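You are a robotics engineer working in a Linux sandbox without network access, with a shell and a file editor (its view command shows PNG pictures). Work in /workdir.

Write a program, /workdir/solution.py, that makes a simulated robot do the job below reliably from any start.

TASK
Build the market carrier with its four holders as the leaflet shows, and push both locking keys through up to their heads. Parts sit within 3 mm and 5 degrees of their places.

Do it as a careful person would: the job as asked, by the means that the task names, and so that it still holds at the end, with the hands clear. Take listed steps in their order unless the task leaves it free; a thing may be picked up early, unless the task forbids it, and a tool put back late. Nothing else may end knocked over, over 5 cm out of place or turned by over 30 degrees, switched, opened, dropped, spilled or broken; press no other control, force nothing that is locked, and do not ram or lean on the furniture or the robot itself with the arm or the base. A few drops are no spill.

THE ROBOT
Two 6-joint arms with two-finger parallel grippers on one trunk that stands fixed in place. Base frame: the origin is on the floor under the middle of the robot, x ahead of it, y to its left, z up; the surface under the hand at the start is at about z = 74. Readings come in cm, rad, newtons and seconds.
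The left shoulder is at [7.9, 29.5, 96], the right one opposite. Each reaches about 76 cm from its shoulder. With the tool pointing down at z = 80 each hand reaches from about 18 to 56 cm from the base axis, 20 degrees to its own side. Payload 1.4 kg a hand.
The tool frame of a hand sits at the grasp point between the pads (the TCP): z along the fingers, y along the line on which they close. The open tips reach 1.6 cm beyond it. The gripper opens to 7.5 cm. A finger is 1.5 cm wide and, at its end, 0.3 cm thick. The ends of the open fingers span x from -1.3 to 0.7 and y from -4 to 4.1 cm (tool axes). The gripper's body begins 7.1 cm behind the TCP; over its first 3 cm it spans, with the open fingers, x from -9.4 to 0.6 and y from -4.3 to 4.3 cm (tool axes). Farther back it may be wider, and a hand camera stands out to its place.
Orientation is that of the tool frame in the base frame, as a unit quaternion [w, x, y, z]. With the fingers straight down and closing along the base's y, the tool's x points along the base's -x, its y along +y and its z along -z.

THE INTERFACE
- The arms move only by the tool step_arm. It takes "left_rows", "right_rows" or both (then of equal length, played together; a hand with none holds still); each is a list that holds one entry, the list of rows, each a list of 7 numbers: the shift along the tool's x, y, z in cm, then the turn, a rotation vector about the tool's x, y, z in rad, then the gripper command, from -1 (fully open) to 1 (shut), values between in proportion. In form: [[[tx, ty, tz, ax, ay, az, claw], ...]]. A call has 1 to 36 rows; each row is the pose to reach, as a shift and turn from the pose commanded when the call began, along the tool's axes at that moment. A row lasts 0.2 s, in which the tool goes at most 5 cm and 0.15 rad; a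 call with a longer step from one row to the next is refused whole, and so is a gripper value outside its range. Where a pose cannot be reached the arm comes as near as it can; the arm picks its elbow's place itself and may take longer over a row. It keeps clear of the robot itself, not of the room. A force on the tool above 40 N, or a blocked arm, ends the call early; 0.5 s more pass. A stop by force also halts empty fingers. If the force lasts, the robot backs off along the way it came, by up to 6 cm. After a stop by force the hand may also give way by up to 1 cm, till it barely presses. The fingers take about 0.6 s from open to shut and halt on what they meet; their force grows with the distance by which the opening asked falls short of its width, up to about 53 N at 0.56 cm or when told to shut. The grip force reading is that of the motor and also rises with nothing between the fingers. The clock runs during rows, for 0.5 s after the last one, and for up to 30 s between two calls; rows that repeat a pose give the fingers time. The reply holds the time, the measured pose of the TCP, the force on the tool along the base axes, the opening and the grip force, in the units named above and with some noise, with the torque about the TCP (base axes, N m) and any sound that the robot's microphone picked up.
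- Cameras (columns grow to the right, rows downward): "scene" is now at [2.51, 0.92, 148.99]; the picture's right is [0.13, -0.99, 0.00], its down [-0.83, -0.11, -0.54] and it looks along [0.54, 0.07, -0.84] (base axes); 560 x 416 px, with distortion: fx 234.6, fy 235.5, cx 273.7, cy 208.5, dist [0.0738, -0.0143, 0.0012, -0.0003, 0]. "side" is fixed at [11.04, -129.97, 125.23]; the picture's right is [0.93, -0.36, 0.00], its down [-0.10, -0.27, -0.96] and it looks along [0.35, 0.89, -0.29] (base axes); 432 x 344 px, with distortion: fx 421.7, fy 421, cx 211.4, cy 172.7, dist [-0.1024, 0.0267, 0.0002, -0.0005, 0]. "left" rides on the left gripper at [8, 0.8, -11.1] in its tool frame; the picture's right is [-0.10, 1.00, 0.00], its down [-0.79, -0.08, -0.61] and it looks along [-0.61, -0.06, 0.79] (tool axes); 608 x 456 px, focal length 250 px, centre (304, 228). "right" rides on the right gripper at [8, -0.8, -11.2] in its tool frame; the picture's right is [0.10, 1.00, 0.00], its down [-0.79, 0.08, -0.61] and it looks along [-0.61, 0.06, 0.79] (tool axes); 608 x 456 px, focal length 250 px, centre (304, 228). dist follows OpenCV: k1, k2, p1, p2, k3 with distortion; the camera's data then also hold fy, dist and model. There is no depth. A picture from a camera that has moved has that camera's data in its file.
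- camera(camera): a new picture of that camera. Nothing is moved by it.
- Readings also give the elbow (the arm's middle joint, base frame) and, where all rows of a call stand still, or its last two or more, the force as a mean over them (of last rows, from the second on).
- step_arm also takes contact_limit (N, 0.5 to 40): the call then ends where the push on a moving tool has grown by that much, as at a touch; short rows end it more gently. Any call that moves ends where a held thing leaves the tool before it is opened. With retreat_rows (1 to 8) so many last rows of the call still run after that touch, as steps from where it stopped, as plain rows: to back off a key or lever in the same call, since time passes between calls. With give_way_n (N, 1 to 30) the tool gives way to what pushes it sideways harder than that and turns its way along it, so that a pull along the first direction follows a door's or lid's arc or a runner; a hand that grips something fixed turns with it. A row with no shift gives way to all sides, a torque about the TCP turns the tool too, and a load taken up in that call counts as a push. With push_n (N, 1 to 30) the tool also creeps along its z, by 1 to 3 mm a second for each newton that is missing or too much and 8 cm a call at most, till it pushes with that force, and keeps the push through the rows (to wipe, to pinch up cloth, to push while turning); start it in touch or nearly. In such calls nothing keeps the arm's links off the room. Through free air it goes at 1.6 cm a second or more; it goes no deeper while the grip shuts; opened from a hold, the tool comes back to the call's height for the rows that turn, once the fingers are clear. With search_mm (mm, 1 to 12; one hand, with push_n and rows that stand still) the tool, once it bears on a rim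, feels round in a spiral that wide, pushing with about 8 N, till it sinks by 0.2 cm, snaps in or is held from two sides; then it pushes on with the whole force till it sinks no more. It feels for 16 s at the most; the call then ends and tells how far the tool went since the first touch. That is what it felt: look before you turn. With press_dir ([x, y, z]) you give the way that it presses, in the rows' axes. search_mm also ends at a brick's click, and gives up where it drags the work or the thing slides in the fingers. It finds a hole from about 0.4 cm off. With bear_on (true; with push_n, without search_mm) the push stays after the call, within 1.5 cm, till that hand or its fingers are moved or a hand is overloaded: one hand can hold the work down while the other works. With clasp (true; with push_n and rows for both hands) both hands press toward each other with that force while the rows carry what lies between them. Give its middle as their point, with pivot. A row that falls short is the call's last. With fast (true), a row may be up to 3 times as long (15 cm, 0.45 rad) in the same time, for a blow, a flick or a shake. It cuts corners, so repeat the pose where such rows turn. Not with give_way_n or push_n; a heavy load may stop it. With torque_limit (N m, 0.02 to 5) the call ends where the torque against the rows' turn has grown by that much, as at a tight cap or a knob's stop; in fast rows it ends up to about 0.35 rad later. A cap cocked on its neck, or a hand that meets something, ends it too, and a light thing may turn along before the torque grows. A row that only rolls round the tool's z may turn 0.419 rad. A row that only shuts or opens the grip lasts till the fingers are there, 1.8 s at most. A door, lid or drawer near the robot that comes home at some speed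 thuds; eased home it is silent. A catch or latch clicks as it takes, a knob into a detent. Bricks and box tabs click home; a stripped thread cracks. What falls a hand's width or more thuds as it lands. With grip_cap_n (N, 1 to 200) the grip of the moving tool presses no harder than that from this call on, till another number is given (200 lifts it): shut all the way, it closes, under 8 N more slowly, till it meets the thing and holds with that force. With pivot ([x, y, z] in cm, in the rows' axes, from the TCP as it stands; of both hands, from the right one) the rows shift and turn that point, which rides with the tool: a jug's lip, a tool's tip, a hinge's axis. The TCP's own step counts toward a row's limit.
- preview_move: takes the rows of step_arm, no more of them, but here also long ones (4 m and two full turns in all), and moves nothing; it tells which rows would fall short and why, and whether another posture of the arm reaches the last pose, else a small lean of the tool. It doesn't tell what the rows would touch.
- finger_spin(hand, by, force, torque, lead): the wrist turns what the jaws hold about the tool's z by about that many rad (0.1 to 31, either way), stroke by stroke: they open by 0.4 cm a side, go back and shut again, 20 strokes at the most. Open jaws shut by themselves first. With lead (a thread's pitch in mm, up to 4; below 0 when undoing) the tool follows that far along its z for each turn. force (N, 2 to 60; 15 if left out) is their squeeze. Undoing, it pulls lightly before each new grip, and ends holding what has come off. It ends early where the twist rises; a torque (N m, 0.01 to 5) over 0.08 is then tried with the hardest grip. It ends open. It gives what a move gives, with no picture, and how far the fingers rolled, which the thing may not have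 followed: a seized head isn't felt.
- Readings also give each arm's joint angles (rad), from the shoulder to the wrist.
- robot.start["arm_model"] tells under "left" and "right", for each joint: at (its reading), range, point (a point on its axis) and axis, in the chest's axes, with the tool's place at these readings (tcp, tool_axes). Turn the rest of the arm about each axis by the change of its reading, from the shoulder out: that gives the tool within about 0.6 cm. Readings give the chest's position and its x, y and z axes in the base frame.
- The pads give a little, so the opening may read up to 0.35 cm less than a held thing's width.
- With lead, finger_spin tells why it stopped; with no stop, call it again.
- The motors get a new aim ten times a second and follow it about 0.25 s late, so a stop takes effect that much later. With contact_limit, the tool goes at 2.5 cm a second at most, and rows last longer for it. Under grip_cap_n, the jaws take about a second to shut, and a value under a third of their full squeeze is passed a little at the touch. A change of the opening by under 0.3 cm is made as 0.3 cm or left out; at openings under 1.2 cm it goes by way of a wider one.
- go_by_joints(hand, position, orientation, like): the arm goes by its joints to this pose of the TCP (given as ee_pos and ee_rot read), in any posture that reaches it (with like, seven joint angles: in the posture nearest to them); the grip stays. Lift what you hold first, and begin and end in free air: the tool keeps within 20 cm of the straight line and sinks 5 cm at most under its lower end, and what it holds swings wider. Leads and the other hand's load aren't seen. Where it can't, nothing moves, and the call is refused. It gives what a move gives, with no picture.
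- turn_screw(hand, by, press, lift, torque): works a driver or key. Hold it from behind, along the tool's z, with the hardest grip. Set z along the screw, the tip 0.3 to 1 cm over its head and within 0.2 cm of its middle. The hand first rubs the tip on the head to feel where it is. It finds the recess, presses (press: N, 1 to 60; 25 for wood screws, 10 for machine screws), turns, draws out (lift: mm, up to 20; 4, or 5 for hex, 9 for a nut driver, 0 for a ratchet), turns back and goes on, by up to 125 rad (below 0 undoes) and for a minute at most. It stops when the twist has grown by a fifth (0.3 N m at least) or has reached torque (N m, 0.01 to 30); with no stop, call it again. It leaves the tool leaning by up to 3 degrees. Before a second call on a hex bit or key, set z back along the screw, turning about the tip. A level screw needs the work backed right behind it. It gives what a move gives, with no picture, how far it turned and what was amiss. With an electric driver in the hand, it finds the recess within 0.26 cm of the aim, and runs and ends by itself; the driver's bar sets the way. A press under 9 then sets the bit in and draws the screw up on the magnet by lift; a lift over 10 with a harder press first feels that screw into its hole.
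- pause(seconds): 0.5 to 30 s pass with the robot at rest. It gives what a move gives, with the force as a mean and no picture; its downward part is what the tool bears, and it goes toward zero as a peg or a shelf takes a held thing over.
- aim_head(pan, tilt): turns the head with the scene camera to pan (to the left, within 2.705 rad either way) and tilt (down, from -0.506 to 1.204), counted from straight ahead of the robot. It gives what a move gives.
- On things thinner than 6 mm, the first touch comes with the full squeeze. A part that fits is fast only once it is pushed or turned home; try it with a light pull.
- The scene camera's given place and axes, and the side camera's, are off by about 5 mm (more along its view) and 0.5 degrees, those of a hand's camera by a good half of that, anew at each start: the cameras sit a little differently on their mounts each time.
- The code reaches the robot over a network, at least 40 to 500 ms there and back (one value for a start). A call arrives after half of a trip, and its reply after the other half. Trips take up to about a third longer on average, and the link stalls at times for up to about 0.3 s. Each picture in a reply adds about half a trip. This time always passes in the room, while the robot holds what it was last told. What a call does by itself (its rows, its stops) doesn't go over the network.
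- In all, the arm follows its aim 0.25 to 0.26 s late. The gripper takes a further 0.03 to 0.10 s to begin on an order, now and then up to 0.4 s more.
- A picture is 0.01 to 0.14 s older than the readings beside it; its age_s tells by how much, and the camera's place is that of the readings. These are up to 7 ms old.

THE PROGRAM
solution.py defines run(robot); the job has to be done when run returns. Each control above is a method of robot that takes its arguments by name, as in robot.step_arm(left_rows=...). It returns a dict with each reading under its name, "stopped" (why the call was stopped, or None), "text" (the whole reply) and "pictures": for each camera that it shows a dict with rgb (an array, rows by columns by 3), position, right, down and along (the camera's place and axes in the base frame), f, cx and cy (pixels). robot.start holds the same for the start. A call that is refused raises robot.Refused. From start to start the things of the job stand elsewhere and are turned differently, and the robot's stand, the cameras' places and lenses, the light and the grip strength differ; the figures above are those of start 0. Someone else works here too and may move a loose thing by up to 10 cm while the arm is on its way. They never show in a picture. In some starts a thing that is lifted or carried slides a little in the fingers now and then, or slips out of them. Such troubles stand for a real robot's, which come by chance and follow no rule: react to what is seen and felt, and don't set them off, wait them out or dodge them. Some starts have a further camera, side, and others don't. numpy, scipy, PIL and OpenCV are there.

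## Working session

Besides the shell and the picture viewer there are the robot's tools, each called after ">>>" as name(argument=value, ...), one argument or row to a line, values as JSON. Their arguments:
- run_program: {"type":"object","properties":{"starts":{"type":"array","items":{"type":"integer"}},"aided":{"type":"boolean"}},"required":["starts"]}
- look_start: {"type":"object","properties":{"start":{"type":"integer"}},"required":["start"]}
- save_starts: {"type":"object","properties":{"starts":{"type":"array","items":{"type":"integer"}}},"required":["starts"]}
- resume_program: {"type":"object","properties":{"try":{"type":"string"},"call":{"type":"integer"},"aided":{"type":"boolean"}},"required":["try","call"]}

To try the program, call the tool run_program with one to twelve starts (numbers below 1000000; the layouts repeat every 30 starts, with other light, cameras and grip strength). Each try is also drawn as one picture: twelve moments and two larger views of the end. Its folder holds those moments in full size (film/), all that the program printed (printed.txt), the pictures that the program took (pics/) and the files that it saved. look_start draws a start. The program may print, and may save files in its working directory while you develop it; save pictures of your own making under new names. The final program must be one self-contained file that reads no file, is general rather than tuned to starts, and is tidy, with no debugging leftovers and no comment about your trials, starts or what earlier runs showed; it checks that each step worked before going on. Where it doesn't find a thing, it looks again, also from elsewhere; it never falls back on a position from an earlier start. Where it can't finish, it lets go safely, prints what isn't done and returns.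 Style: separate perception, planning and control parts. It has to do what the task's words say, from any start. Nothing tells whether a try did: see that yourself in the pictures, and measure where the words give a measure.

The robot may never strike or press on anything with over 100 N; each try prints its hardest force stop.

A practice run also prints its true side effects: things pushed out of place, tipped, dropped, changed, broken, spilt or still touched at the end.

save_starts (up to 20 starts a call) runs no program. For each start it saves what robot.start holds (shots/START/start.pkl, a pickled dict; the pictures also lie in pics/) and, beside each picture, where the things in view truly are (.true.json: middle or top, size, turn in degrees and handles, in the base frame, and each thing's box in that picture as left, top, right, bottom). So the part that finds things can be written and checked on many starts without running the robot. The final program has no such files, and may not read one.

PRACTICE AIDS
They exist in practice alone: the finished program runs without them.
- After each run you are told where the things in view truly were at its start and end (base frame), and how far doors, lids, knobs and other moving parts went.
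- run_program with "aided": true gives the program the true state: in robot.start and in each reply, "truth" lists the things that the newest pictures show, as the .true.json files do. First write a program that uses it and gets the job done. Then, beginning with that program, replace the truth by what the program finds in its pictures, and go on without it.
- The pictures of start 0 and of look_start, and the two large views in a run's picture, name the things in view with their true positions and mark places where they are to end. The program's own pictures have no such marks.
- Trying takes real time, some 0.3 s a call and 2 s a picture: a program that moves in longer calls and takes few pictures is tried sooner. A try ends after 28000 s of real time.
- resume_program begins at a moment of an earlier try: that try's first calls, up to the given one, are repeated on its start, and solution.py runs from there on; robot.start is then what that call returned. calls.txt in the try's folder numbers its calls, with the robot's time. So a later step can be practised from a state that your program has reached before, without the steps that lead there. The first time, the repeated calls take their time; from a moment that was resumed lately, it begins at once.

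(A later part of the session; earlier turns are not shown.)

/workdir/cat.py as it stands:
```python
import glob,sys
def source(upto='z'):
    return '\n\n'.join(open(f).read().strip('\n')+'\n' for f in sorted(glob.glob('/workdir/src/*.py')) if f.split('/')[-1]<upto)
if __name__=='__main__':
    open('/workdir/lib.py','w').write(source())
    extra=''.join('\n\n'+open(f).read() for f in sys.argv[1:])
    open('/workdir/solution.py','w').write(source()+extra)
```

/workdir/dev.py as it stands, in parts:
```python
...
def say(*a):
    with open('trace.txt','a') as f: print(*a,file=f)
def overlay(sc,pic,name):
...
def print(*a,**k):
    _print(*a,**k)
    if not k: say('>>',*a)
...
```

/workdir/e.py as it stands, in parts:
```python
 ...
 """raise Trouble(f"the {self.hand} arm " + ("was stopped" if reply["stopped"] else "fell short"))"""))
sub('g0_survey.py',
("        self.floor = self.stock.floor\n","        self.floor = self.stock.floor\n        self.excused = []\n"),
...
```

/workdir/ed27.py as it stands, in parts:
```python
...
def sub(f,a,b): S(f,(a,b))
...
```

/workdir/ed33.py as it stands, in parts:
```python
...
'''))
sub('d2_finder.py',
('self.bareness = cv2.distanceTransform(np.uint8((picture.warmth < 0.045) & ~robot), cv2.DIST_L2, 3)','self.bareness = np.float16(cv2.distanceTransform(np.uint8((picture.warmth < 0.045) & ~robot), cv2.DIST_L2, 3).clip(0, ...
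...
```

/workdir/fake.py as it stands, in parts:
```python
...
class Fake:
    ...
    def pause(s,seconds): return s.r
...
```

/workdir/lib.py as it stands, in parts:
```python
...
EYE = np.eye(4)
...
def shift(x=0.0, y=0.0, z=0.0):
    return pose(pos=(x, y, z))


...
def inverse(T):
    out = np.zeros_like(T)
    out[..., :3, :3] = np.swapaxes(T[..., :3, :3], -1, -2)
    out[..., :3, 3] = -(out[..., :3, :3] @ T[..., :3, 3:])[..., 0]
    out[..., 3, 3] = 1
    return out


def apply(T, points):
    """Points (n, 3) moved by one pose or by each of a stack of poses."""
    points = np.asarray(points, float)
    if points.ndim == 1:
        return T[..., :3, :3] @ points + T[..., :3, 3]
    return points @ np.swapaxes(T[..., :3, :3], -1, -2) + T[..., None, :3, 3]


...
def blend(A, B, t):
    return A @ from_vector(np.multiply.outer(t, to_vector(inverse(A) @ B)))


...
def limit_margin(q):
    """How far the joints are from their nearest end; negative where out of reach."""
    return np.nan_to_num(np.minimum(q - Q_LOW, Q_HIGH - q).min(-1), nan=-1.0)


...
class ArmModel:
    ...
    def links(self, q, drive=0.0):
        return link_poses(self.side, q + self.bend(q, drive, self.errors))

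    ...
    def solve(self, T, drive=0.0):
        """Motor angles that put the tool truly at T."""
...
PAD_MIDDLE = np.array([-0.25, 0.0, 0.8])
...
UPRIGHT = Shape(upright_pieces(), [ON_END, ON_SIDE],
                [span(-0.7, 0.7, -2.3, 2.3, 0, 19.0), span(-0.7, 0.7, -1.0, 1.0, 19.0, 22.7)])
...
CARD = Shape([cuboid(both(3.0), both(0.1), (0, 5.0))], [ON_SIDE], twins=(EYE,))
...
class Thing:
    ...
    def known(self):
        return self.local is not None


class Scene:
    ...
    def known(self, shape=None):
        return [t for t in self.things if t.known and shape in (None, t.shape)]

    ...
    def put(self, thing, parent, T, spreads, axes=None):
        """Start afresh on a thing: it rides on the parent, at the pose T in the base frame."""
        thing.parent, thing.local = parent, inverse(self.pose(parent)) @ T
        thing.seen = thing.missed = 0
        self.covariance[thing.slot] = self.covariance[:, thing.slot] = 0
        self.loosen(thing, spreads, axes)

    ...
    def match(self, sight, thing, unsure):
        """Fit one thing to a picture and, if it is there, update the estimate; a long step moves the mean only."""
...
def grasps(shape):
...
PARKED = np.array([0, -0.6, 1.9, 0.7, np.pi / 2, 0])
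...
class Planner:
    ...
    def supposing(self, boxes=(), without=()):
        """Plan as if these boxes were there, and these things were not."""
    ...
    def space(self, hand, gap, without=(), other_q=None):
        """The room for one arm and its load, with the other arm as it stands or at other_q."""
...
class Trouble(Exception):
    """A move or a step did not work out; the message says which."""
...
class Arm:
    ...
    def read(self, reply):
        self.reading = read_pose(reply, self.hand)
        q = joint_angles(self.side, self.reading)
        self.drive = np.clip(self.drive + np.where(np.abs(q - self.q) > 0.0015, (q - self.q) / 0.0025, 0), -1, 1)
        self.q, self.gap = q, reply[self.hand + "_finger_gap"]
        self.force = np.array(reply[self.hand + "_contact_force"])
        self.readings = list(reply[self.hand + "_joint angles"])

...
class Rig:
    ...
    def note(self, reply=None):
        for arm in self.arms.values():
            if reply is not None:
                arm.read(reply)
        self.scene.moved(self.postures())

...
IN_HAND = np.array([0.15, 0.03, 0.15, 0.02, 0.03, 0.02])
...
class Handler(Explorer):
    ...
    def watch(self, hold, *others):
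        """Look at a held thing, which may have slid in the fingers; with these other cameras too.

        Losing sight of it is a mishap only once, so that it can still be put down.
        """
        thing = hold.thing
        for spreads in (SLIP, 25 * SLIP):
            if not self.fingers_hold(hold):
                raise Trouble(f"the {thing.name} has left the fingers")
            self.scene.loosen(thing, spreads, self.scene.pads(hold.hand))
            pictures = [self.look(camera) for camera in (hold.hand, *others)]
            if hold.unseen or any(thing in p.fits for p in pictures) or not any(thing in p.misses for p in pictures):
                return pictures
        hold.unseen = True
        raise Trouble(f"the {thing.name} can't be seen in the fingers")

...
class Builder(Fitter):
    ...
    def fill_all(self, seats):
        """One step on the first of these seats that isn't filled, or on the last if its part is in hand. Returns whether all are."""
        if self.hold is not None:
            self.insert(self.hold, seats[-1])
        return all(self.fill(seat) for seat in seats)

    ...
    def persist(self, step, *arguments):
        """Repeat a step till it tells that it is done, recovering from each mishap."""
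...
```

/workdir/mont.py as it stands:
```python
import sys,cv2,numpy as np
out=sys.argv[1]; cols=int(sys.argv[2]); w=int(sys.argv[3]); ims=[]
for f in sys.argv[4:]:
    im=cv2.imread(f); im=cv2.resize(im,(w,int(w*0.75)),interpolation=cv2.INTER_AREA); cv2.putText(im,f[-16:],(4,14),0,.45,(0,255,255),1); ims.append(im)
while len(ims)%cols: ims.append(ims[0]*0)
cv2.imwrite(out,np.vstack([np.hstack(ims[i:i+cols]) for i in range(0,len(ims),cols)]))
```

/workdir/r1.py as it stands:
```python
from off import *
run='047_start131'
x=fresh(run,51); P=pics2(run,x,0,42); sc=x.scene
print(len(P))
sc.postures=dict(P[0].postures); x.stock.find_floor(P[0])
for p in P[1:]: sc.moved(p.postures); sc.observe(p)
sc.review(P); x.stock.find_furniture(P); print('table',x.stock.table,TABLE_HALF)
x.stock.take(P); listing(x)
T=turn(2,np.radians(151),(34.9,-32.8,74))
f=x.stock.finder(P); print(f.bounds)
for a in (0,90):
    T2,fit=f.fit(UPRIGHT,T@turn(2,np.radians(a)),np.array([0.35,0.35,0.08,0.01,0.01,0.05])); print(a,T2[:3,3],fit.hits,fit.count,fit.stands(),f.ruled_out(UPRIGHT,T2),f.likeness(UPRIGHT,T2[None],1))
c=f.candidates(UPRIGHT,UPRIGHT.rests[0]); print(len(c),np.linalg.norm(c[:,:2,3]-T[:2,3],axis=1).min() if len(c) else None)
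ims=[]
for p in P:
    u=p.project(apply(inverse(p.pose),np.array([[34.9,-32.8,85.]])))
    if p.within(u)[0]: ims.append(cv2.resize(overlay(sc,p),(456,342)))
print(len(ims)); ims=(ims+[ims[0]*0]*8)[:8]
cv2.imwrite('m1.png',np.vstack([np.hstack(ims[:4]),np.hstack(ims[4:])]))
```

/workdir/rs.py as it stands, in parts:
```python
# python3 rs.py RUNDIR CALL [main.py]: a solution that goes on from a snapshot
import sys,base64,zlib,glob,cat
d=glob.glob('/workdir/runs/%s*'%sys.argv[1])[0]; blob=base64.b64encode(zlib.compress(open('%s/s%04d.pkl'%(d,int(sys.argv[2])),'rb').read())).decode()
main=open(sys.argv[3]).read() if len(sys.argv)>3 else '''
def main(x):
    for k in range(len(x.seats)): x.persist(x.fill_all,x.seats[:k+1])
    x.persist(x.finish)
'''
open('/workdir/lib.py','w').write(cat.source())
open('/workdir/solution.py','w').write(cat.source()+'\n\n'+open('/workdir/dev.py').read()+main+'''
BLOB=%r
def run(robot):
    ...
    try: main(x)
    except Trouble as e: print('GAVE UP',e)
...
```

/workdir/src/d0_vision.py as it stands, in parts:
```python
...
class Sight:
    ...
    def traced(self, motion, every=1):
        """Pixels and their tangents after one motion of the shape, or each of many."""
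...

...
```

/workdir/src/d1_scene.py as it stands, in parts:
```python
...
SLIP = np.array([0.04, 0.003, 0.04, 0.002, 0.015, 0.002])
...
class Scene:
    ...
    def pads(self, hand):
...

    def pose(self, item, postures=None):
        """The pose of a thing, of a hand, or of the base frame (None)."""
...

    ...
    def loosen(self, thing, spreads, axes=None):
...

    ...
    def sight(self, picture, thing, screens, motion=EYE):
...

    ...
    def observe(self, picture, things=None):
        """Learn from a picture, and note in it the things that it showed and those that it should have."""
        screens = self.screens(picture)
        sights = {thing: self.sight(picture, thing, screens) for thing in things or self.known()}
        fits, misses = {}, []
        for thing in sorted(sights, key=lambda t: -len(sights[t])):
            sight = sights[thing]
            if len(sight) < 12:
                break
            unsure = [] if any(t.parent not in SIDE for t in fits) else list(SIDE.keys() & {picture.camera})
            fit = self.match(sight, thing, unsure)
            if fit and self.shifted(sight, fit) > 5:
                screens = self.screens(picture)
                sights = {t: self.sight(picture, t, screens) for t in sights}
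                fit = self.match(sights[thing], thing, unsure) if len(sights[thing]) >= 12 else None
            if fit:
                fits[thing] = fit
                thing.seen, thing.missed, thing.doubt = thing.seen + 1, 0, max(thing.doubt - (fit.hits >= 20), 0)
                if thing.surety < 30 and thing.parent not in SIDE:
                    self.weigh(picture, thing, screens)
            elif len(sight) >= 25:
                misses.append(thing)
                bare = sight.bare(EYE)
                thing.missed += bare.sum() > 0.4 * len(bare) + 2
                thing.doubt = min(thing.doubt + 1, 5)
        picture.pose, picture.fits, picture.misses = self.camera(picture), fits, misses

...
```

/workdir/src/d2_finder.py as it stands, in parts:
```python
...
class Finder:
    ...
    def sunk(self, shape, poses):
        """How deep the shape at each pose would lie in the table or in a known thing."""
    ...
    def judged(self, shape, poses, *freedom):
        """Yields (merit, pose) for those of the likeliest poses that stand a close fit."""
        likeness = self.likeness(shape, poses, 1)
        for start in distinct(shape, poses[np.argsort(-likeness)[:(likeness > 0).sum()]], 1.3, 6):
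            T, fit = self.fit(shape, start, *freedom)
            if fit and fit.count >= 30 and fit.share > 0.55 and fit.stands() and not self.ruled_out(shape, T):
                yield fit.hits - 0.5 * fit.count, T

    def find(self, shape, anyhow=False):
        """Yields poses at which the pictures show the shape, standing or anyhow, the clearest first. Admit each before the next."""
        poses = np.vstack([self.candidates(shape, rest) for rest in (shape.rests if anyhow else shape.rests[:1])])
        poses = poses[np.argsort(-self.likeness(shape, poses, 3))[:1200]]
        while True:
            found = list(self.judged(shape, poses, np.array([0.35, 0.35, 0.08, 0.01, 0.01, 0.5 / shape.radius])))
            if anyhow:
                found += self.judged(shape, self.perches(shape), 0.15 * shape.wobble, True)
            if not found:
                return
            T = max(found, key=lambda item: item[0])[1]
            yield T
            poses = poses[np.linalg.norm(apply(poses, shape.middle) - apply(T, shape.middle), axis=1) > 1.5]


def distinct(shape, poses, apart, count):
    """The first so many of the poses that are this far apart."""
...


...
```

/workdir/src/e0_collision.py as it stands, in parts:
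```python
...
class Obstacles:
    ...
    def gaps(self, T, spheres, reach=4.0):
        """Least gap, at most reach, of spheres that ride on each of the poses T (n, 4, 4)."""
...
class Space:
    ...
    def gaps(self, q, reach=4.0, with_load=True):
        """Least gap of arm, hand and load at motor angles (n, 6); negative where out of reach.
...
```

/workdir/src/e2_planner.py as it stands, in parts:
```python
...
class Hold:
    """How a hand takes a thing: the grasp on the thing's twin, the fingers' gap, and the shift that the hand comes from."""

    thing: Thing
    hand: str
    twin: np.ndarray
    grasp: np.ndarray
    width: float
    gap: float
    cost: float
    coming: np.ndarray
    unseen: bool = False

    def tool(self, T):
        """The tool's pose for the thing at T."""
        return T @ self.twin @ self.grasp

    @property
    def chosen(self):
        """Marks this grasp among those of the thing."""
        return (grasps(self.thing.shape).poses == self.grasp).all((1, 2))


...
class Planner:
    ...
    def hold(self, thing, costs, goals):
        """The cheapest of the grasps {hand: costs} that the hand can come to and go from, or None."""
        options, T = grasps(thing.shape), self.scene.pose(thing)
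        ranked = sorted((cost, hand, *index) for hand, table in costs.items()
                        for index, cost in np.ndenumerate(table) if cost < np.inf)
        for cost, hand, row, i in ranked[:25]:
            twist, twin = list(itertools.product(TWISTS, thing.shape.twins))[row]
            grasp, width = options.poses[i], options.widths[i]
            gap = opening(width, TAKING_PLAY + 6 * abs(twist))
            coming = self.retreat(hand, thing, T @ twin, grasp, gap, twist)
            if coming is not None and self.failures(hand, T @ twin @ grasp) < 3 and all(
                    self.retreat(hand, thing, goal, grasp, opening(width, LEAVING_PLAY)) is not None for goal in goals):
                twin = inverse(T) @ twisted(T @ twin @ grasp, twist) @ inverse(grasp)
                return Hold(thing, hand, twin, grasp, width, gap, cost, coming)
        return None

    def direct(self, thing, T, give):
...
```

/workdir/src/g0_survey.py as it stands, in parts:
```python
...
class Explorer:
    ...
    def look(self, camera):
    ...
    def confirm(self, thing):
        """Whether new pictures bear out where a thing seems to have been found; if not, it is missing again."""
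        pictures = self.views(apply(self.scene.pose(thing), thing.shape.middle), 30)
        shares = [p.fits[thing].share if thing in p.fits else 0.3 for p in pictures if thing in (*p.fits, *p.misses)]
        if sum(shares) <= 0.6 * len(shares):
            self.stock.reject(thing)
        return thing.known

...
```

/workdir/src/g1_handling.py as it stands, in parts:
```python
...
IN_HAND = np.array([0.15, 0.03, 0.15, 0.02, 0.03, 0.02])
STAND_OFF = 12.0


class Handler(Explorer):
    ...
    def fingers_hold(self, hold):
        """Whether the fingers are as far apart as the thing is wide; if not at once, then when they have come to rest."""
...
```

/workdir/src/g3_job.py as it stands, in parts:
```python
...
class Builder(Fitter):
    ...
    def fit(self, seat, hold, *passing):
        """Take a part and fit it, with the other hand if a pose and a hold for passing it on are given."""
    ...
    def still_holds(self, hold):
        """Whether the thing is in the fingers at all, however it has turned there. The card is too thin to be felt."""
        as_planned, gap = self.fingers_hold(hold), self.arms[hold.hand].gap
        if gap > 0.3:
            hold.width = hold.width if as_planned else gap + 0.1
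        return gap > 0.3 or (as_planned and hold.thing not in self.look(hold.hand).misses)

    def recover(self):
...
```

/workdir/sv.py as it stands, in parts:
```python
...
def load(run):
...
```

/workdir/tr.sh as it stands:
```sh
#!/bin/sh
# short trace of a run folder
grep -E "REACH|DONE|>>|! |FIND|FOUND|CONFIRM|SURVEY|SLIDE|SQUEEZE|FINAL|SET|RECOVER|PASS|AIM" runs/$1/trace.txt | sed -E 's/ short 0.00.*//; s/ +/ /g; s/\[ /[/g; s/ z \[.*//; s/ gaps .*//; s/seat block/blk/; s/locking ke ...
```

```bash
cd /workdir && python3 - <<'EOF'
import glob,re,pickle,numpy as np
from lib import *
np.set_printoptions(suppress=True,precision=1,linewidth=200)
fs=sorted(glob.glob('runs/0[2-4]*/trace.txt')); print(len(fs)); empt=[]
for f in fs:
    ls=open(f).read().split('\n'); name=None
    try: L=pickle.load(open(f.replace('trace.txt','log.pkl'),'rb'))
    except Exception: L=[]
    empt+=[l[6] for l in L[4:18] if len(l)>7 and l[0]<42]
    for i,l in enumerate(ls):
        if l.startswith('REACH'): name=l
        if ('left the tool' in l and l.startswith('    !')) or 'left the fingers' in l:
            nxt=[re.sub(r'\s+',' ',k)[:44] for k in ls[i:i+60] if k.startswith(('FIND','  FOUND'))][:2]
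            m=re.match(r'REACH #(\d+) t\d+ (.*?) (\[.*?\]) (\w+) c\S+ (w\S+)',name)
            print(f[5:17],m[1],m[2][-7:],re.sub(r'\s+',' ',m[3]),m[5],re.findall(r'! (\d+) stopped in row (\d+)',l),l.count('thud'),nxt)
print(np.unique(np.round(empt,2),return_counts=True))
EOF
```

```text
117
024_start20/ 165 t block [42.8 28.3 77. ] w4.4 [('175', '7')] 0 ['FIND #175 seat block [43.5 28.3 74. ]', ' FOUND [43.8 28.5 74. ] up1.0']
025_start1/t 118 t block [37.1 44.3 76.8] w4.4 [('139', '4')] 1 ['FIND #139 seat block [47. -0.2 74. ]', ' FOUND [61. -3.6 77.2] up-1.0']
025_start16/ 427 divider [ 41.9 -20.2 79.2] w0.8 [('441', '7')] 0 ['FIND #441 long divider [ 44.2 -19.9 74. ]', ' FOUND [ 43.5 -19.7 80.6] up-1.0']
025_start20/ 450 holder [34.9 42. 87.6] w0.7 [('466', '5')] 0 ['FIND #466 holder [43.5 39.4 74. ]', ' FOUND [38.3 43.3 74. ] up1.0']
025_start7/t 413 divider [ 52.7 -23.6 79.3] w0.8 [('429', '6')] 0 ['FIND #429 long divider [ 54.3 -16. 74. ]', ' FOUND [ 53.7 -23.5 80.6] up-1.0']
026_start1/t 81 t block [30.3 32.1 76.9] w4.4 [('96', '7')] 0 []
026_start16/ 528 holder [77.2 36.4 87.7] w0.7 [('544', '11')] 0 []
026_start8/t 374 divider [ 47.3 -22.6 79.3] w0.8 [] 0 []
027_start16/ 321 divider [ 41.9 -16. 79.5] w0.8 [('340', '5')] 0 ['FIND #341 long divider [55.1 4.4 76.6]', ' FOUND [61.9 4.4 74.8] up0.3']
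027_start20/ 380 divider [ 46.9 -14.4 79.2] w0.8 [('395', '12')] 0 ['FIND #396 long divider [58.9 -7.5 79.1]', ' FOUND [ 56.5 -14.1 77.2] up-0.2']
028_start23/ 85 t block [29.8 23.1 76.8] w5.3 [('97', '7')] 0 ['FIND #98 seat block [29.7 23.8 74. ]', ' FOUND [29.9 23.1 74. ] up1.0']
028_start29/ 639 holder [76.7 25.4 82.5] w3.1 [('655', '7')] 1 ['FIND #656 holder [77.2 14.7 73.8]', ' FOUND [59.4 12.1 77.5] up0.1']
028_start41/ 421 divider [ 52.3 -35.6 78.8] w0.7 [('438', '6')] 0 ['FIND #439 cross divider [ 55.5 -34.5 76.6]', ' FOUND [ 55. -35.9 76.3] up1.0']
029_start1/t 240 t block [35.1 52.8 77. ] w4.4 [('261', '1')] 0 ['FIND #264 seat block [40.8 -2.3 75.9]', ' FOUND [40.8 -2.2 74.8] up1.0']
029_start1/t 240 t block [35.1 52.8 77. ] w4.4 [] 0 ['FIND #264 seat block [40.8 -2.3 75.9]', ' FOUND [40.8 -2.2 74.8] up1.0']
029_start1/t 384 divider [ 43.4 -15.4 79.1] w0.8 [('399', '6')] 0 ['FIND #400 long divider [ 46.2 -11.2 77.6]', ' FOUND [45.2 -9.2 76.9] up-0.5']
029_start20/ 42 dle bar [40.4 6.9 76.1] w3.4 [('60', '12')] 0 ['FIND #61 handle bar [ 51.9 -16.5 81.2]', ' FOUND [ 50.7 -10.1 78.8] up1.0']
029_start29/ 646 holder [76.8 25.4 82.5] w3.1 [('660', '8')] 0 ['FIND #660 holder [81. 22.3 74.1]', ' FOUND [67.5 22.6 77.1] up0.1']
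032_start30/ 184 t block [34.8 12.5 77. ] w4.4 [('198', '5')] 0 ['FIND #199 seat block [39.7 7.9 75.9]', ' FOUND [34.7 11.7 74. ] up1.0']
032_start31/ 72 dle bar [34.9 7.1 76.2] w3.4 [('88', '6')] 0 ['FIND #89 handle bar [38.4 2. 79.1]', ' FOUND [35.7 3.3 74. ] up1.0']
032_start31/ 491 divider [ 53.8 -14. 78.3] w4.8 [('505', '7')] 0 ['FIND #506 long divider [ 47.8 -11.1 76.1]', ' FOUND [ 47.8 -14.4 77.5] up-0.6']
034_start44/ 658 holder [49.4 31.3 87.8] w0.7 [('672', '11')] 1 ['FIND #673 holder [57.3 20.9 75.8]', ' FOUND [53.4 35.7 77.1] up0.1']
034_start63/ 90 t block [32. 35.9 76.8] w5.3 [('104', '7')] 0 ['FIND #105 seat block [32.2 36.2 73.9]', ' FOUND [32.1 35.2 74. ] up1.0']
034_start69/ 437 holder [45.8 33.8 87.8] w0.7 [] 0 ['FIND #453 holder [46.4 29.4 74.1]']
034_start69/ 437 holder [45.8 33.8 87.8] w0.7 [('504', '29')] 0 ['FIND #604 holder [59.8 31.2 74. ]']
036_start44/ 692 upright [ 35.5 -20.2 86.2] w4.6 [('708', '36')] 1 ['FIND #723 upright [61.7 -1.7 74.6]', ' FOUND [64.1 18.8 74.9] up0.1']
036_start44/ 692 upright [ 35.5 -20.2 86.2] w4.6 [('710', '1')] 0 ['FIND #723 upright [61.7 -1.7 74.6]', ' FOUND [64.1 18.8 74.9] up0.1']
036_start45/ 88 t block [35.5 38.5 76.8] w5.3 [('105', '9')] 1 ['FIND #107 seat block [36.6 37.8 73.8]', ' FOUND [32.1 36.7 76.7] up0.0']
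036_start60/ 744 dle bar [ 33.2 -34.5 75.7] w3.4 [('761', '4')] 0 ['FIND #763 handle bar [ 34.6 -36.7 76.2]', ' FOUND [ 33.3 -36.7 74. ] up1.0']
036_start60/ 783 dle bar [ 33. -34. 75.7] w3.4 [('797', '9')] 0 ['FIND #799 handle bar [ 39.8 -33.2 80.1]', ' FOUND [ 34.1 -35.5 74. ] up1.0']
036_start60/ 819 dle bar [ 34. -32.8 75.7] w3.4 [('832', '7')] 0 ['FIND #834 handle bar [ 34.2 -35.4 74. ]', ' FOUND [ 34.1 -35.4 74. ] up1.0']
036_start61/ 332 divider [ 43.6 -15.8 79.1] w0.8 [('348', '1')] 0 ['FIND #350 long divider [ 42.8 -15.9 76.5]', ' FOUND [ 43.2 -15.9 75.7] up1.0']
044_start118 182 t block [27.5 21.9 76.9] w4.4 [('197', '5')] 0 ['FIND #199 seat block [27.8 21.7 73.9]', ' FOUND [34.5 25.6 77.2] up-1.0']
044_start118 380 divider [ 45.8 -27.3 79.3] w0.8 [('393', '7')] 0 ['FIND #395 long divider [ 45.1 -27.1 76.4]', ' FOUND [ 45.6 -27.1 75.7] up1.0']
044_start126 330 divider [ 40.5 -17.8 79.1] w0.8 [('343', '7')] 0 ['FIND #345 long divider [ 42.9 -17.8 76.4]', ' FOUND [ 42.3 -17.7 75.7] up1.0']
044_start126 735 dle bar [30.4 16. 75.7] w3.4 [('750', '5')] 0 ['FIND #752 handle bar [31.1 13.3 74. ]', ' FOUND [31.2 13.6 74. ] up1.0']
047_start127 193 t block [35.3 23.8 77. ] w5.3 [('210', '8')] 4 ['FIND #212 seat block [38.8 22.7 73.7]', ' FOUND [72.9 -9.9 76.6] up0.0']
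047_start135 654 upright [ 27.5 -12.7 92.1] w4.6 [('667', '7')] 0 []
(array([0.]), array([1512]))
```

```bash
cd /workdir && cat > r3.py <<'EOF'
from off import *
x=load('047_start130',963); L=pickle.load(open('runs/047_start130/log.pkl','rb'))
card=x.scene.known(CARD)[0]
for n,h,c,q,w,F,g,held in L:
    if 965<n<980:
        sp=x.planner.space(h,g,[card],PARKED); links=x.scene.arms[h].links(q)
        print(n,h,(c-q)*1000,links[3][:3,3],F,g,'gap',sp.gaps(q), 'margin %.2f'%limit_margin(q))
q=[l for l in L if l[0]==975][0][3]
for t in x.scene.known():
    with x.planner.supposing(without=[t]):
        g=x.planner.space('left',1.7,[card],PARKED).gaps(q)[0]
    if abs(g-x.planner.space('left',1.7,[card],PARKED).gaps(q)[0])>.01: print(t.name,g)
print(q,[T[:3,3] for T in x.scene.arms['left'].links(q)])
EOF
python3 r3.py; sed -n '/^class Space/,/^def /p' src/e0_collision.py | head -50; grep -n "TRUNK" src/*.py | cut -c1-220 | head -4
```

```text
966 left [  2.53  20.82 -21.56 -13.62 -14.42 -16.32] [ 36.03 -16.82  94.99] [-4.1  3.8 -0.8] 1.7 gap [2.53] margin 1.07
969 left [ -5.32  22.25 -11.74 -26.18 -14.76  12.67] [ 34.18 -15.44  82.54] [-4.   5.2  1.3] 1.7 gap [1.33] margin 1.05
972 left [ -2.82  19.52  18.95 -28.34 -11.32  15.03] [ 34.58 -15.32  82.47] [-0.5  0.8  2.2] 1.7 gap [1.01] margin 1.04
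973 left [ 6.78 29.95 -8.16 28.34  8.3  13.87] [ 35.4  -20.36  79.77] [-3.1  5.8  2.6] 1.7 gap [0.13] margin 0.96
974 left [  6.05  30.69  33.12  49.13 -32.64  12.66] [ 35.3  -20.35  79.74] [ 3.6 -0.6  4.4] 1.68 gap [0.17] margin 0.97
975 left [ 11.08  29.8   47.38  98.8  -29.47  14.08] [ 35.27 -20.33  79.64] [ 5.2 -4.4  5.8] 1.68 gap [-0.09] margin 0.98
976 left [  9.82  31.26  28.11  89.63 -26.27  12.67] [ 34.71 -19.75  78.95] [ 3.  -1.4  4.4] 0.0 gap [0.19] margin 1.00
977 left [ -6.29 -27.3  -26.93  29.23 -12.44 -13.46] [ 34.56 -19.95  82.73] [-0.4  0.  -3.1] 0.0 gap [1.06] margin 0.97
979 left [ -2.93  21.39 -21.21  15.95 -14.26  -6.65] [ 46.31  -2.22 102.76] [-8.1  3.2 -3.6] 0.0 gap [4.] margin 0.67
long divider 0.7474648952484131
[ 0.94  0.93  1.38  0.08  1.09 -0.47] [array([ 7.16, 28.37, 96.  ]), array([ 19.42,  11.19, 111.86]), array([32.14, -6.64, 99.36]), array([ 35.27, -20.33,  79.64])]
class Space:
    """The room that one arm has to move in, with its fingers' gap and what it carries."""

    PALM_MARGIN, LIMB_MARGIN, ROBOT_MARGIN = 0.4, 0.8, 0.5

    def __init__(self, model, boxes, robot_boxes, gap, load=None):
        self.model = model
        self.things = Obstacles(boxes)
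        self.robot, self.trunk = Obstacles(robot_boxes), Obstacles(TRUNK)
        hand = hand_spheres(gap)
        self.fingers = hand[:2 * len(FINGER)]
        self.fingers[self.fingers[:, 2] < -4, 3] += self.PALM_MARGIN / 2
        self.load = load

    def hand_gaps(self, tools, reach=4.0):
        """Gaps of the hand alone at tool poses (n, 4, 4)."""
        return np.minimum(self.things.gaps(tools, self.fingers, reach),
                          self.things.gaps(tools, grown(PALM, self.PALM_MARGIN), reach))

    def body_gaps(self, links, reach=4.0):
        """Gaps of the arm's limbs to the things, and of the whole arm to the robot."""
        gaps = [self.things.gaps(T, grown(s, self.LIMB_MARGIN), reach) for T, s in zip(links, LIMB_SPHERES)]
        outer = LIMB_SPHERES[1:] + [np.vstack([PALM, self.fingers[::4]])]
        gaps += [self.robot.gaps(T, grown(s, self.ROBOT_MARGIN), reach) for T, s in zip(links[1:], outer)]
        own_arm = Obstacles(LIMB_BOXES[0])
        gaps.append(own_arm.gaps(inverse(links[0]) @ links[3], grown(outer[-1], 0.5), reach))
        return np.min(gaps, 0)

    def gaps(self, q, reach=4.0, with_load=True):
        """Least gap of arm, hand and load at motor angles (n, 6); negative where out of reach.

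        The robot keeps the hand off its trunk by where the motors have it, so that counts too.
        """
        q = np.atleast_2d(q)
        out = np.full(len(q), -1.0)
        valid = limit_margin(q) > 0
        if valid.any():
            links = self.model.links(q[valid])
            gaps = [self.hand_gaps(links[3], reach), self.body_gaps(links, reach),
                    self.trunk.gaps(link_poses(self.model.side, q[valid])[3], grown(np.vstack([PALM, self.fingers]), 0.6), reach)]
            if with_load and self.load is not None:
                gaps += [self.things.gaps(links[3], self.load, reach), self.robot.gaps(links[3], self.load, reach)]
                gaps += [Obstacles(b).gaps(inverse(T) @ links[3], self.load, reach)
                         for T, b in zip(links[:2], LIMB_BOXES)]
            out[valid] = np.min(gaps, 0)
        return out


def between(a, b, step):
src/c1_kit.py:176:TRUNK = [span(-16, 16.2, -42.5, 42.5, 79, 85.7), span(0, 12.5, 24, 36, 85, 101),
src/c1_kit.py:182:TRUNK_SOLID = box_solid(TRUNK[:3])
src/d1_scene.py:91:        out = [(TRUNK_SOLID, EYE, 0.3)]
src/e0_collision.py:41:        self.robot, self.trunk = Obstacles(robot_boxes), Obstacles(TRUNK)
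```

```bash
cd /workdir && sed -n '/^class Sight/,/^class Fit/p' src/d0_vision.py | head -42; grep -n "hold.width\|first.width" src/*.py | cut -c1-140
```

```text
class Sight:
    """The edge points of a shape at pose T that a picture from a camera at pose C should show."""

    SPACING = 5.0

    def __init__(self, picture, C, shape, T, screens):
        self.picture, self.relative = picture, inverse(C) @ T
        self.points, self.directions = shape.edges, shape.directions
        pixels, tangents = self.traced(EYE)
        deep = apply(self.relative, self.points)[:, 2]
        chosen = np.flatnonzero(picture.within(pixels) & (deep > 2)
                                & (np.linalg.norm(tangents, axis=1) > 0.25 * picture.focal[0] / np.maximum(deep, 3)))
        if len(chosen):
            chosen = chosen[~hidden(C[:3, 3], apply(T, self.points[chosen]), screens + [(shape, T, -0.01)])]
        lean = np.round(np.arctan2(tangents[chosen, 1], tangents[chosen, 0]) * 4 / np.pi) % 4
        cells = np.floor(pixels[chosen] / self.SPACING) @ (4, 4000) + lean
        chosen = chosen[np.unique(cells, return_index=True)[1]]
        self.points, self.directions = self.points[chosen], self.directions[chosen]
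        self.inner = shape.inner[~hidden(C[:3, 3], apply(T, shape.inner), screens)] if len(chosen) else shape.inner[:0]

    def __len__(self):
        return len(self.points)

    def traced(self, motion, every=1):
        """Pixels and their tangents after one motion of the shape, or each of many."""
        T = self.relative @ motion
        points = self.points[::every]
        pixels = self.picture.project(apply(T, points))
        return pixels, (self.picture.project(apply(T, points + 0.1 * self.directions[::every])) - pixels) * 10

    def scales(self):
        """Pixels to a centimetre at each point."""
        return self.picture.focal[0] / np.maximum(apply(self.relative, self.points)[:, 2], 2)

    def flow(self, motion):
        """How the pixels (n, 2, 6) move with a small further motion of the shape."""
        nudged = self.picture.project(apply(self.relative @ motion @ from_vector(1e-4 * np.eye(7, 6)), self.points))
        return np.moveaxis(nudged[:6] - nudged[6], 0, -1) * 1e4

    def likeness(self, motions, blur, every):
        pixels, tangents = self.traced(motions, every)
        return ((self.picture.nearness(pixels, tangents, blur) - 0.3) * self.picture.within(pixels)).sum(1)
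src/e2_planner.py:293:            gaps, gap = others.gaps(track, thing.shape.spheres), opening(hold.width, LEAVING_PLAY)
src/e2_planner.py:399:                cost, gap = self.leaving(hand, thing, spot @ slid, hold.chosen).min(), opening(hold.width, LEAVING_PLA
src/e2_planner.py:453:        space, rated = self.space(hold.hand, hold.width, [hold.thing], PARKED), []
src/e2_planner.py:481:            picture.postures = {hand: (q, 0.0, 0.0), hold.hand: (working, 0.0, hold.width)}
src/g1_handling.py:20:            return abs(self.arms[hold.hand].gap - hold.width + 0.13) < 0.45
src/g1_handling.py:129:        gap = opening(first.width, 2 * TAKING_PLAY)
src/g1_handling.py:142:        thing, gap = hold.thing, opening(hold.width, LEAVING_PLAY)
src/g1_handling.py:156:        needed = hold.width == WINDOW_PINCH and self.gripping(hold)[0, 3] > 58
src/g3_job.py:228:            hold.width = hold.width if as_planned else gap + 0.1
```

```bash
cd /workdir && python3 - <<'EOF'
from edit import sub
sub('d0_vision.py',
('''    def scales(self):''','''    def is_sliver(self):
        """Whether the shape is seen so nearly edge-on that a soft lens may run its edges together."""
        return np.linalg.eigvalsh(np.cov(self.traced(EYE)[0].T))[0] < 2.5 ** 2

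    def scales(self):'''))
sub('d1_scene.py',
('''            elif len(sight) >= 25:
                misses''','''            elif len(sight) >= 25 and not (thing.shape is CARD and sight.is_sliver()):
                misses'''))
sub('d2_finder.py',
('''        """Yields (merit, pose) for those of the likeliest poses that stand a close fit."""
        likeness = self.likeness(shape, poses, 1)
        for start in distinct(shape, poses[np.argsort(-likeness)[:(likeness > 0).sum()]], 1.3, 6):
''','''        """Yields (merit, pose) for those of the likeliest poses that stand a close fit; they are from several places."""
        likeness = self.likeness(shape, poses, 1)
        poses = poses[np.argsort(-likeness)[:(likeness > 0).sum()]]
        for start in distinct(shape, np.vstack([distinct(shape, poses, 2 * shape.radius, 3), poses]), 1.3, 8):
'''),
('''        while True:
            found =''','''        while True:
            poses = poses[self.sunk(shape, poses) < 0.6]
            found ='''))
sub('e2_planner.py',
('''    """How a hand takes a thing: the grasp on the thing's twin, the fingers' gap, and the shift that the hand comes from."""
''','''    """How a hand takes a thing: the grasp on the thing's twin, the fingers' gap, and the shift that the hand comes from.

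    A thing that has slid may be unseen, or held by a place that is narrower by so much.
    """
'''),
('''    unseen: bool = False
''','''    unseen: bool = False
    narrower: float = 0.0
'''),
('''                return Hold(thing, hand, twin, grasp, width, gap, cost, coming)
        return None
''','''                return self.widened(Hold(thing, hand, twin, grasp, width, gap, cost, coming))
        return None

    def widened(self, hold):
        """The hold, with the fingers farther apart where they come at a thin edge and have the room."""
        tool = hold.tool(self.scene.pose(hold.thing))
        q = self.scene.arms[hold.hand].solve(blend(tool, hold.coming @ tool, np.linspace(0, 1, 5)))
        rooms = [self.space(hold.hand, hold.gap + more, [hold.thing], PARKED).gaps(q, 1.0, False) for more in (0, 1)]
        hold.gap += float(hold.width < 1 and (rooms[1] > rooms[0] - 0.05).all())
        return hold
'''))
sub('g1_handling.py',
('''STAND_OFF = 12.0
''','''STAND_OFF, EMPTY_GAP = 12.0, 0.04
'''),
('''            return abs(self.arms[hold.hand].gap - hold.width + 0.13) < 0.45
''','''            gap = self.arms[hold.hand].gap
            return gap > EMPTY_GAP and abs(gap + 0.13 + hold.narrower - hold.width) < 0.45
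'''))
sub('g3_job.py',
('''        """Whether the thing is in the fingers at all, however it has turned there. The card is too thin to be felt."""
        as_planned, gap = self.fingers_hold(hold), self.arms[hold.hand].gap
        if gap > 0.3:
            hold.width = hold.width if as_planned else gap + 0.1
        return gap > 0.3 or (as_planned and hold.thing not in self.look(hold.hand).misses)
''','''        """Whether the thing is in the fingers at all, however far it has slid there."""
        as_planned, gap = self.fingers_hold(hold), self.arms[hold.hand].gap
        if gap > EMPTY_GAP and not as_planned:
            hold.width = max(hold.width, gap + 0.1)
            hold.narrower = hold.width - gap - 0.1
            self.scene.loosen(hold.thing, 50 * SLIP, self.scene.pads(hold.hand))
            self.look(hold.hand)
        return gap > EMPTY_GAP
'''))
sub('g0_survey.py',
('''        if sum(shares) <= 0.6 * len(shares):
''','''        evidence = sum(p.fits[thing].hits - 0.5 * p.fits[thing].count for p in pictures if thing in p.fits)
        if sum(shares) <= 0.6 * len(shares) or evidence < 6:
'''))
EOF
python3 lint.py; sed -n '/^class Obstacles/,/^class Space/p' src/e0_collision.py | head -32; python3 r1.py 2>&1 | grep -c "None\|rack"; grep -h "gap" runs/047_start137/trace.txt | tail -1; python3 - <<'EOF'
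import pickle
L=pickle.load(open('/workdir/runs/047_start137/log.pkl','rb')); print([(l[0],l[6]) for l in L if l[0]>1091 and l[1]=='right'][:8])
L=pickle.load(open('/workdir/runs/047_start135/log.pkl','rb')); print([(l[0],l[6]) for l in L if l[0]>664 and l[1]=='left'][:8])
import glob,numpy as np
g=[l[6] for f in glob.glob('/workdir/runs/0[34]*/log.pkl') for l in pickle.load(open(f,'rb')) if l[7]=='stall card']; print(np.unique(g,return_counts=True))
EOF
```

```text
undefined set() set() unused set() long lines 0
class Obstacles:
    """Oriented boxes, and the gaps that moving spheres keep from them."""

    def __init__(self, boxes):
        self.to_box = inverse(np.array([T for T, _ in boxes])).astype(np.float32)
        self.half = np.array([half for _, half in boxes], np.float32)

    def gaps(self, T, spheres, reach=4.0):
        """Least gap, at most reach, of spheres that ride on each of the poses T (n, 4, 4)."""
        T, spheres = T.astype(np.float32), spheres.astype(np.float32)
        middle = (spheres[:, :3].min(0) + spheres[:, :3].max(0)) / 2
        extent = (np.linalg.norm(spheres[:, :3] - middle, axis=1) + spheres[:, 3]).max()
        local = np.abs(apply(self.to_box, apply(T, middle)))
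        box, at = np.nonzero(np.linalg.norm(np.maximum(local - self.half[:, None], 0), axis=2) < extent + reach)
        out = np.full(len(T), reach)
        for i in range(0, len(box), 2000):
            b, a = box[i:i + 2000], at[i:i + 2000]
            rel = self.to_box[b] @ T[a]
            over = np.abs(rel[:, :3, :3] @ spheres[:, :3].T + rel[:, :3, 3:]) - self.half[b][:, :, None]
            gap = np.sqrt((np.maximum(over, 0) ** 2).sum(1)) + np.minimum(over.max(1), 0) - spheres[:, 3]
            np.minimum.at(out, a, gap.min(1))
        return out


def grown(spheres, by):
    return spheres + (0, 0, 0, by)


class Space:
20
  DONE squeeze short 0.00 gaps [5.61, 4.32, 3.3, 3.26, 4.9, 4.9] [45.7, -13.9, 96.2] -95.0 1 [95.2, 97.1]
[(1092, 1.67), (1093, 0.1), (1094, 0.1), (1098, 0.1), (1100, 0.1), (1102, 0.1), (1104, 0.1), (1106, 0.1)]
[(665, 6.05), (666, 4.54), (669, 1.97)]
(array([0.  , 0.08, 0.09, 0.1 , 0.11, 0.12]), array([  2,   9,  56, 197,  69,  80]))
```

```bash
cd /workdir && cat > m_slid.py <<'EOF'

def main(x):
    x.rig.note(x.rig.robot.pause(seconds=.5)); arm=x.arms['left']; arm.aim,arm.was_stopped,arm.opening,arm.way=arm.reading,True,0,np.zeros(6)
    t=min(x.scene.known(UPRIGHT),key=lambda t:x.scene.pose(t)[0,3]); G=grasps(UPRIGHT); T=x.scene.pose(t)
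    _,k,i=min((np.abs(shift(z=3)@T@tw@g-arm.tool()).sum(),k,i) for k,tw in enumerate(UPRIGHT.twins) for i,g in enumerate(G.poses))
    x.hold=CUR['hold']=Hold(t,'left',UPRIGHT.twins[k],G.poses[i],G.widths[i],6.1,1,shift(*-4*arm.tool()[:3,2])); print(G.widths[i],apply(G.poses[i],PAD_MIDDLE))
    x.scene.put(t,'left',arm.tool()@inverse(G.poses[i]),IN_HAND,x.scene.pads('left'))
    first=[1]
    def step():
        if first: first.pop(); raise Trouble('stopped')
        return x.fill_all(x.seats[:13])
    x.persist(step)
EOF
python3 rs.py 047_start135 654 m_slid.py
```

```text
/workdir/runs/047_start135
```

>>> resume_program(
  try="047_start135",
  call=667,
  aided=true,
)

```text
start 135: the program ran to its end; ended at 1192 s after 65 calls; force stops 0; side effects: none; picture: runs/048_start135/film.png
truly, at the start (base frame, cm): carrier floor middle [50.0, 2.4, 74.9], turned -89.0 degrees; long divider middle [43.3, -22.4, 77.4], turned 2.0 degrees; long divider middle [43.5, -26.6, 77.4], turned 2.0 degrees; long divider middle [43.6, -30.8, 77.4], turned 2.0 degrees; cross divider middle [43.7, -35.0, 77.0], turned 2.0 degrees; carrier upright middle [28.4, -13.1, 85.3], turned -35.0 degrees; locking key middle [28.8, 18.9, 74.9], turned 112.0 degrees; carrier upright middle [65.6, -33.3, 85.3], turned -20.0 degrees; locking key middle [28.7, -5.1, 74.9], turned 75.0 degrees; handle bar middle [34.8, 1.4, 74.8], turned -87.0 degrees; stall card middle [28.7, -29.2, 77.9], turned -88.0 degrees; seat block middle [34.7, 27.4, 75.6], turned -89.0 degrees; market holder middle [48.0, 37.1, 81.9], turned 4.0 degrees; seat block middle [35.4, 50.0, 75.6], turned -87.0 degrees; market holder middle [47.2, 24.5, 81.9], turned -18.0 degrees; seat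 block middle [46.2, 49.2, 75.6], turned 111.0 degrees
truly, at the end (base frame, cm): carrier floor middle [46.3, 0.7, 74.9], turned -92.0 degrees; long divider middle [55.7, 0.4, 77.4], turned 88.0 degrees; long divider middle [36.9, 0.9, 77.4], turned 88.0 degrees; long divider middle [46.3, 0.6, 77.4], turned 88.0 degrees; cross divider middle [46.3, 0.6, 77.8], turned -2.0 degrees; carrier upright middle [46.6, 12.5, 85.8], turned -92.0 degrees; locking key middle [28.8, 18.9, 74.9], turned 112.0 degrees; carrier upright middle [65.6, -33.3, 85.3], turned -20.0 degrees; locking key middle [28.7, -5.1, 74.9], turned 75.0 degrees; handle bar middle [36.3, -49.1, 74.8], turned -176.0 degrees; stall card middle [28.7, -29.2, 77.9], turned -88.0 degrees; seat block middle [41.4, 6.4, 76.4], turned -91.0 degrees; market holder middle [51.0, -5.1, 83.7], turned -2.0 degrees; seat block middle [41.2, -4.8, 76.4], turned 88.0 degrees; market holder middle [51.3, 6.1, 83.7], turned -2.0 degrees; seat block middle [51.4, 6.1, 76.4], turned 88.0 degrees
4.6 [ 0.   0.  17.8]
Mishap: stopped
```

```bash
cd /workdir && head -22 runs/048_start135/trace.txt | cut -c1-120; python3 mont.py m1.png 3 500 runs/048_start135/o00{1,2,4}.jpg
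```

```text
>> 4.6 [ 0.   0.  17.8]
>> Mishap: stopped
RECOVER #657
    o1l 61/77 fl - #659
  SET [49.7 46.7 74. ] up1
  AIM #661 left [ 54.  38. 103.]
    o2l 64/76 fl - #662
    o3s 40/49 fl 75/84 #663
    o4l 62/74 fl - #665
    o5s 38/52 fl 75/84 #666
    lower [49.7 46.7 74. ]
    held [35.7 0.5 18.6|-0.5 0.5 0.5] gap 1.97
    o6l 72/82 fl - #674
    o7s 31/39 fl 74/84 #676
REACH #676 t1124 upright [49.1 46.9 83.2] left c0.92 w4.6 [0. 0. 9.] z [ 0.9 -0.  -0.5]
    o8s 32/38 fl 75/84 #677
    o9l 118/131 fl - #679
    o10s 47/61 fl 74/84 #680
    o11l 86/93 fl - #682
    o12s 49/58 fl 75/84 #683
    at [-0.7 0.3 0.1|0.0 -0.2 0.0]
    o13l 45/49 fl - #689
```

View /workdir/m1.png

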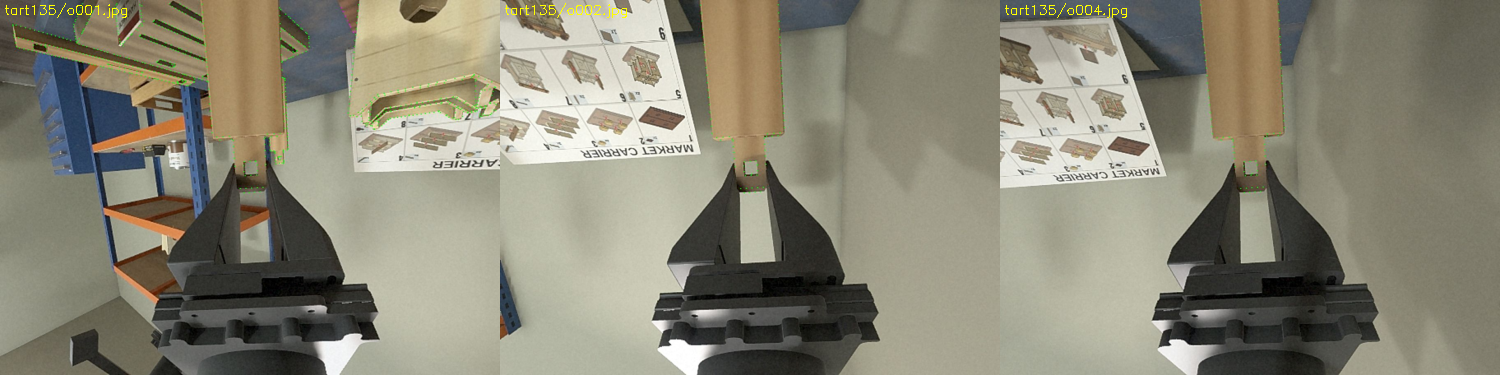

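```bash
cd /workdir && for s in 135 137; do grep -B5 "long divider stands askew" runs/047_start$s/trace.txt | cut -c1-130; done; grep -B12 -A3 "can't be found" runs/047_start133/trace.txt | grep -v "^    o" | cut -c1-120; ./tr.sh 047_start133 100 | grep -v "AIM\|^RECOVER" | cut -c1-110 | head -24; python3 lint.py && python3 cat.py dev.py && python3 -c "import solution"
```

```text
    o118l 66/71 fl 155/168 #304 [0.2 0.8 0.4|0.1 -0.3 0.4]  
    worked True #304 [0.2 0.8 0.4|0.1 -0.3 0.4]  F[-7. -4.  5.]
    o119r 61/76 fl 114/153 #308 [1.9 -0.2 -0.1|-9.6 -0.3 0.2]  
    o120l 93/100 fl 146/162 #309 [0.2 -0.2 0.4|-9.4 -0.3 0.2]  
  DONE long divider tries 1 short 0.00 [55.4, 0.4, 77.4] 89.0 10 [75.0, 79.8]
>> Mishap: a long divider stands askew
    o187l 58/66 fl 102/167 #470 [-0.6 0.2 0.3|-0.3 -0.0 0.1]  
    worked True #470 [-0.6 0.2 0.3|-0.3 -0.0 0.1]  F[3. 2. 2.]
    o188r 62/70 fl 88/113 #474 [-0.0 -0.1 0.0|0.1 -0.0 0.1]  
    o189l 85/94 fl 110/175 #475 [-0.3 -0.1 0.1|0.0 -0.1 0.1]  
  DONE long divider tries 1 short 0.00 [37.2, -1.9, 77.4] 86.0 0 [75.0, 79.8]
>> Mishap: a long divider stands askew
  CONFIRM? locking key [ 46.1 -20.1  77.4] up [ 0.14 -0.73  0.67]
  CONFIRMED False
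  CONFIRM? locking key [ 45.6 -20.   77.4] up [ 0.14 -0.7   0.7 ]
  CONFIRMED False
>> Mishap: a locking key can't be found
RECOVER #1065

SURVEY #40 missing [] off ['carrier floor 0.9', 'long 0.8', 'carrier upright 1.0', 'carrier upright 
#40 handle bar [36.3 1.7 75.9] left c1.64 w3.4 [0. 0. 1.4] SET [56.6 48.7 74. ] up1
SLIDE [46. 0.2 74. ]
#67 carrier floor [43. -4.6 76.7] right c0.32 w4.3 [-5.6 8.7 2. ]
#85 blk [30.8 18.9 76.8] right c1.66 w5.3 [0. 0. 2.4] ok1
#127 blk [36.4 48.9 76.8] left c1.76 w5.3 [0. 0. 2.4] ok1
#161 blk [31.2 28.2 77.2] left c1.69 w4.4 [0. 0. 2.4]
#201 blk [35.3 37.3 76.9] left c1.33 w5.3 [0. 0. 2.1] ok1
#237 long [46.5 -20. 79.1] right c1.80 w0.8 [1.6 0. 3.7] ok1
#273 long [43.1 -24. 79.2] right c0.74 w0.8 [-1.6 0. 3.7] ok1
#312 long [45.8 -28.5 79.2] right c0.69 w0.8 [1.6 0. 3.7] ok1
#351 cross [41.2 -32.2 78.6] right c1.04 w0.7 [2.6 0. 3. ] ok1
#387 holder [43.5 38.6 87.6] left c0.68 w0.7 [4.2 -0.7 13.2] ok1
#426 holder [62.9 28.1 87.6] left c0.65 w0.7 [4.2 -0.7 13.2]
#467 holder [44.7 19.1 87.6] left c0.53 w0.7 [0. 3.5 13.2] ok1
#503 holder [72.6 34.4 82.4] left c3.69 w3.1 [-2.6 3.2 8.4]
#525 holder [69.2 41.8 88. ] left c1.71 w0.7 [4.3 -1.8 13.8] ok1
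#559 upright [64. -41. 89.2] right c4.26 w4.6 [0.5 0. 15. ] SET [49.3 19.8 74.7] up0
#590 upright [36.6 20.3 76.3] left c4.63 w4.6 [1.1 0. 12. ]
FIND #593 upright [49.3 20.3 74.7]
 CONFIRM? upright [41.1 20.3 74.7] up [-1. -0. 0.]
 CONFIRMED True [40.5, 20.7, 74.7] -180.0 90 [74.0, 75.4]
 FOUND [52.5 20.3 74.7] up0.0
undefined set() set() unused set() long lines 0
```

```bash
cd /workdir && ./tr.sh 047_start133 100 | grep -v "AIM\|^RECOVER" | cut -c1-120 | sed -n '25,$p' | awk '/CONFIRM/{c++; if(c>8) next} {print}' | head -36; grep -A8 "REACH.*locking key" runs/047_start133/trace.txt | head -14 | cut -c1-120
```

```text
>> Mishap: a thing was not where it had been
#612 upright [39.9 20.3 75.9] left c3.37 w4.6 [0.6 0. 12. ] ok1
#645 upright [44.7 -45.6 92.2] right c0.96 w4.6 [0. 0. 17.8] ok3
#725 handle bar [53.9 48.4 75.7] left c3.07 w3.4 [2. 0. 1.4] ok1
#765 key [28.8 -0.5 76.6] left c1.44 w1.9 [-1. 0. 2.2] ok97.1]
SQUEEZE short 2.39
#801 key [47.3 9.5 98. ] left c0.65 w3.4 [-0.3 0. 2.2]
FIND #810 key [47.8 8.5 95.3]
 CONFIRM? key [60.4 -54.1 74.9] up [0. 0. -1.]
 CONFIRMED False
 CONFIRM? key [60.6 -54.6 74.8] up [0. -1. 0.]
 CONFIRMED False
 CONFIRM? key [73.8 -13.9 74.9] up [0. 0. 1.]
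 CONFIRMED False
 CONFIRM? key [74. -13.6 74.8] up [0. 1. 0.]
 CONFIRMED False
>> Mishap: a key can't be found
SQUEEZE short 2.39
#1254 key [47.2 9.5 98. ] left c0.65 w3.4 [-0.3 0. 2.2] ok0.04
#1272 key [30.5 -7.8 76.4] left c2.17 w1.9 [-1. 0. 2.] ok97.1]
SQUEEZE short 2.43
#1308 key [45.4 -9.8 97.8] right c0.65 w3.4 [-0.3 0. 2. ] ok0.02
#1328 stall card [29.9 -25.6 78.6] right c1.36 w0.2 [0. 0. 2.8] ok1
FINAL [] upr[0.0 0.0 0.0|0.0 0.2 0.1] upr[0.0 0.0 -0.0|-0.0 0.0 0.0] bar[0.2 0.2 0.5|-0.3 -0.1 0.1] 
>> calls 1378 t 2819.6

REACH #765 t1248 locking key [28.8 -0.5 76.6] left c1.44 w1.9 [-1.   0.   2.2] z [ 0.4 -0.6 -0.7]
    o339s 16/19 fl 52/66 #768
    o340l - fl 17/24 !hol #770
    o341s - fl 15/17 #771
    o342l 47/68 fl 81/117 !key #773
    o343s - fl 28/35 #774
    at [1.5 0.2 -0.3|0.2 0.3 -0.1]
    o344l 43/65 fl 69/94 #779
    held [-1.2 0.0 -0.6|0.3 0.6 -0.5] gap 1.88
--
REACH #801 t1300 locking key [47.3  9.5 98. ] left c0.65 w3.4 [-0.3  0.   2.2] z [ 0.5 -0.  -0.9]
    o357s 11/14 fl 54/67 #804
    o358l 40/62 fl - #806
    o359s 12/16 fl 54/67 #807
```

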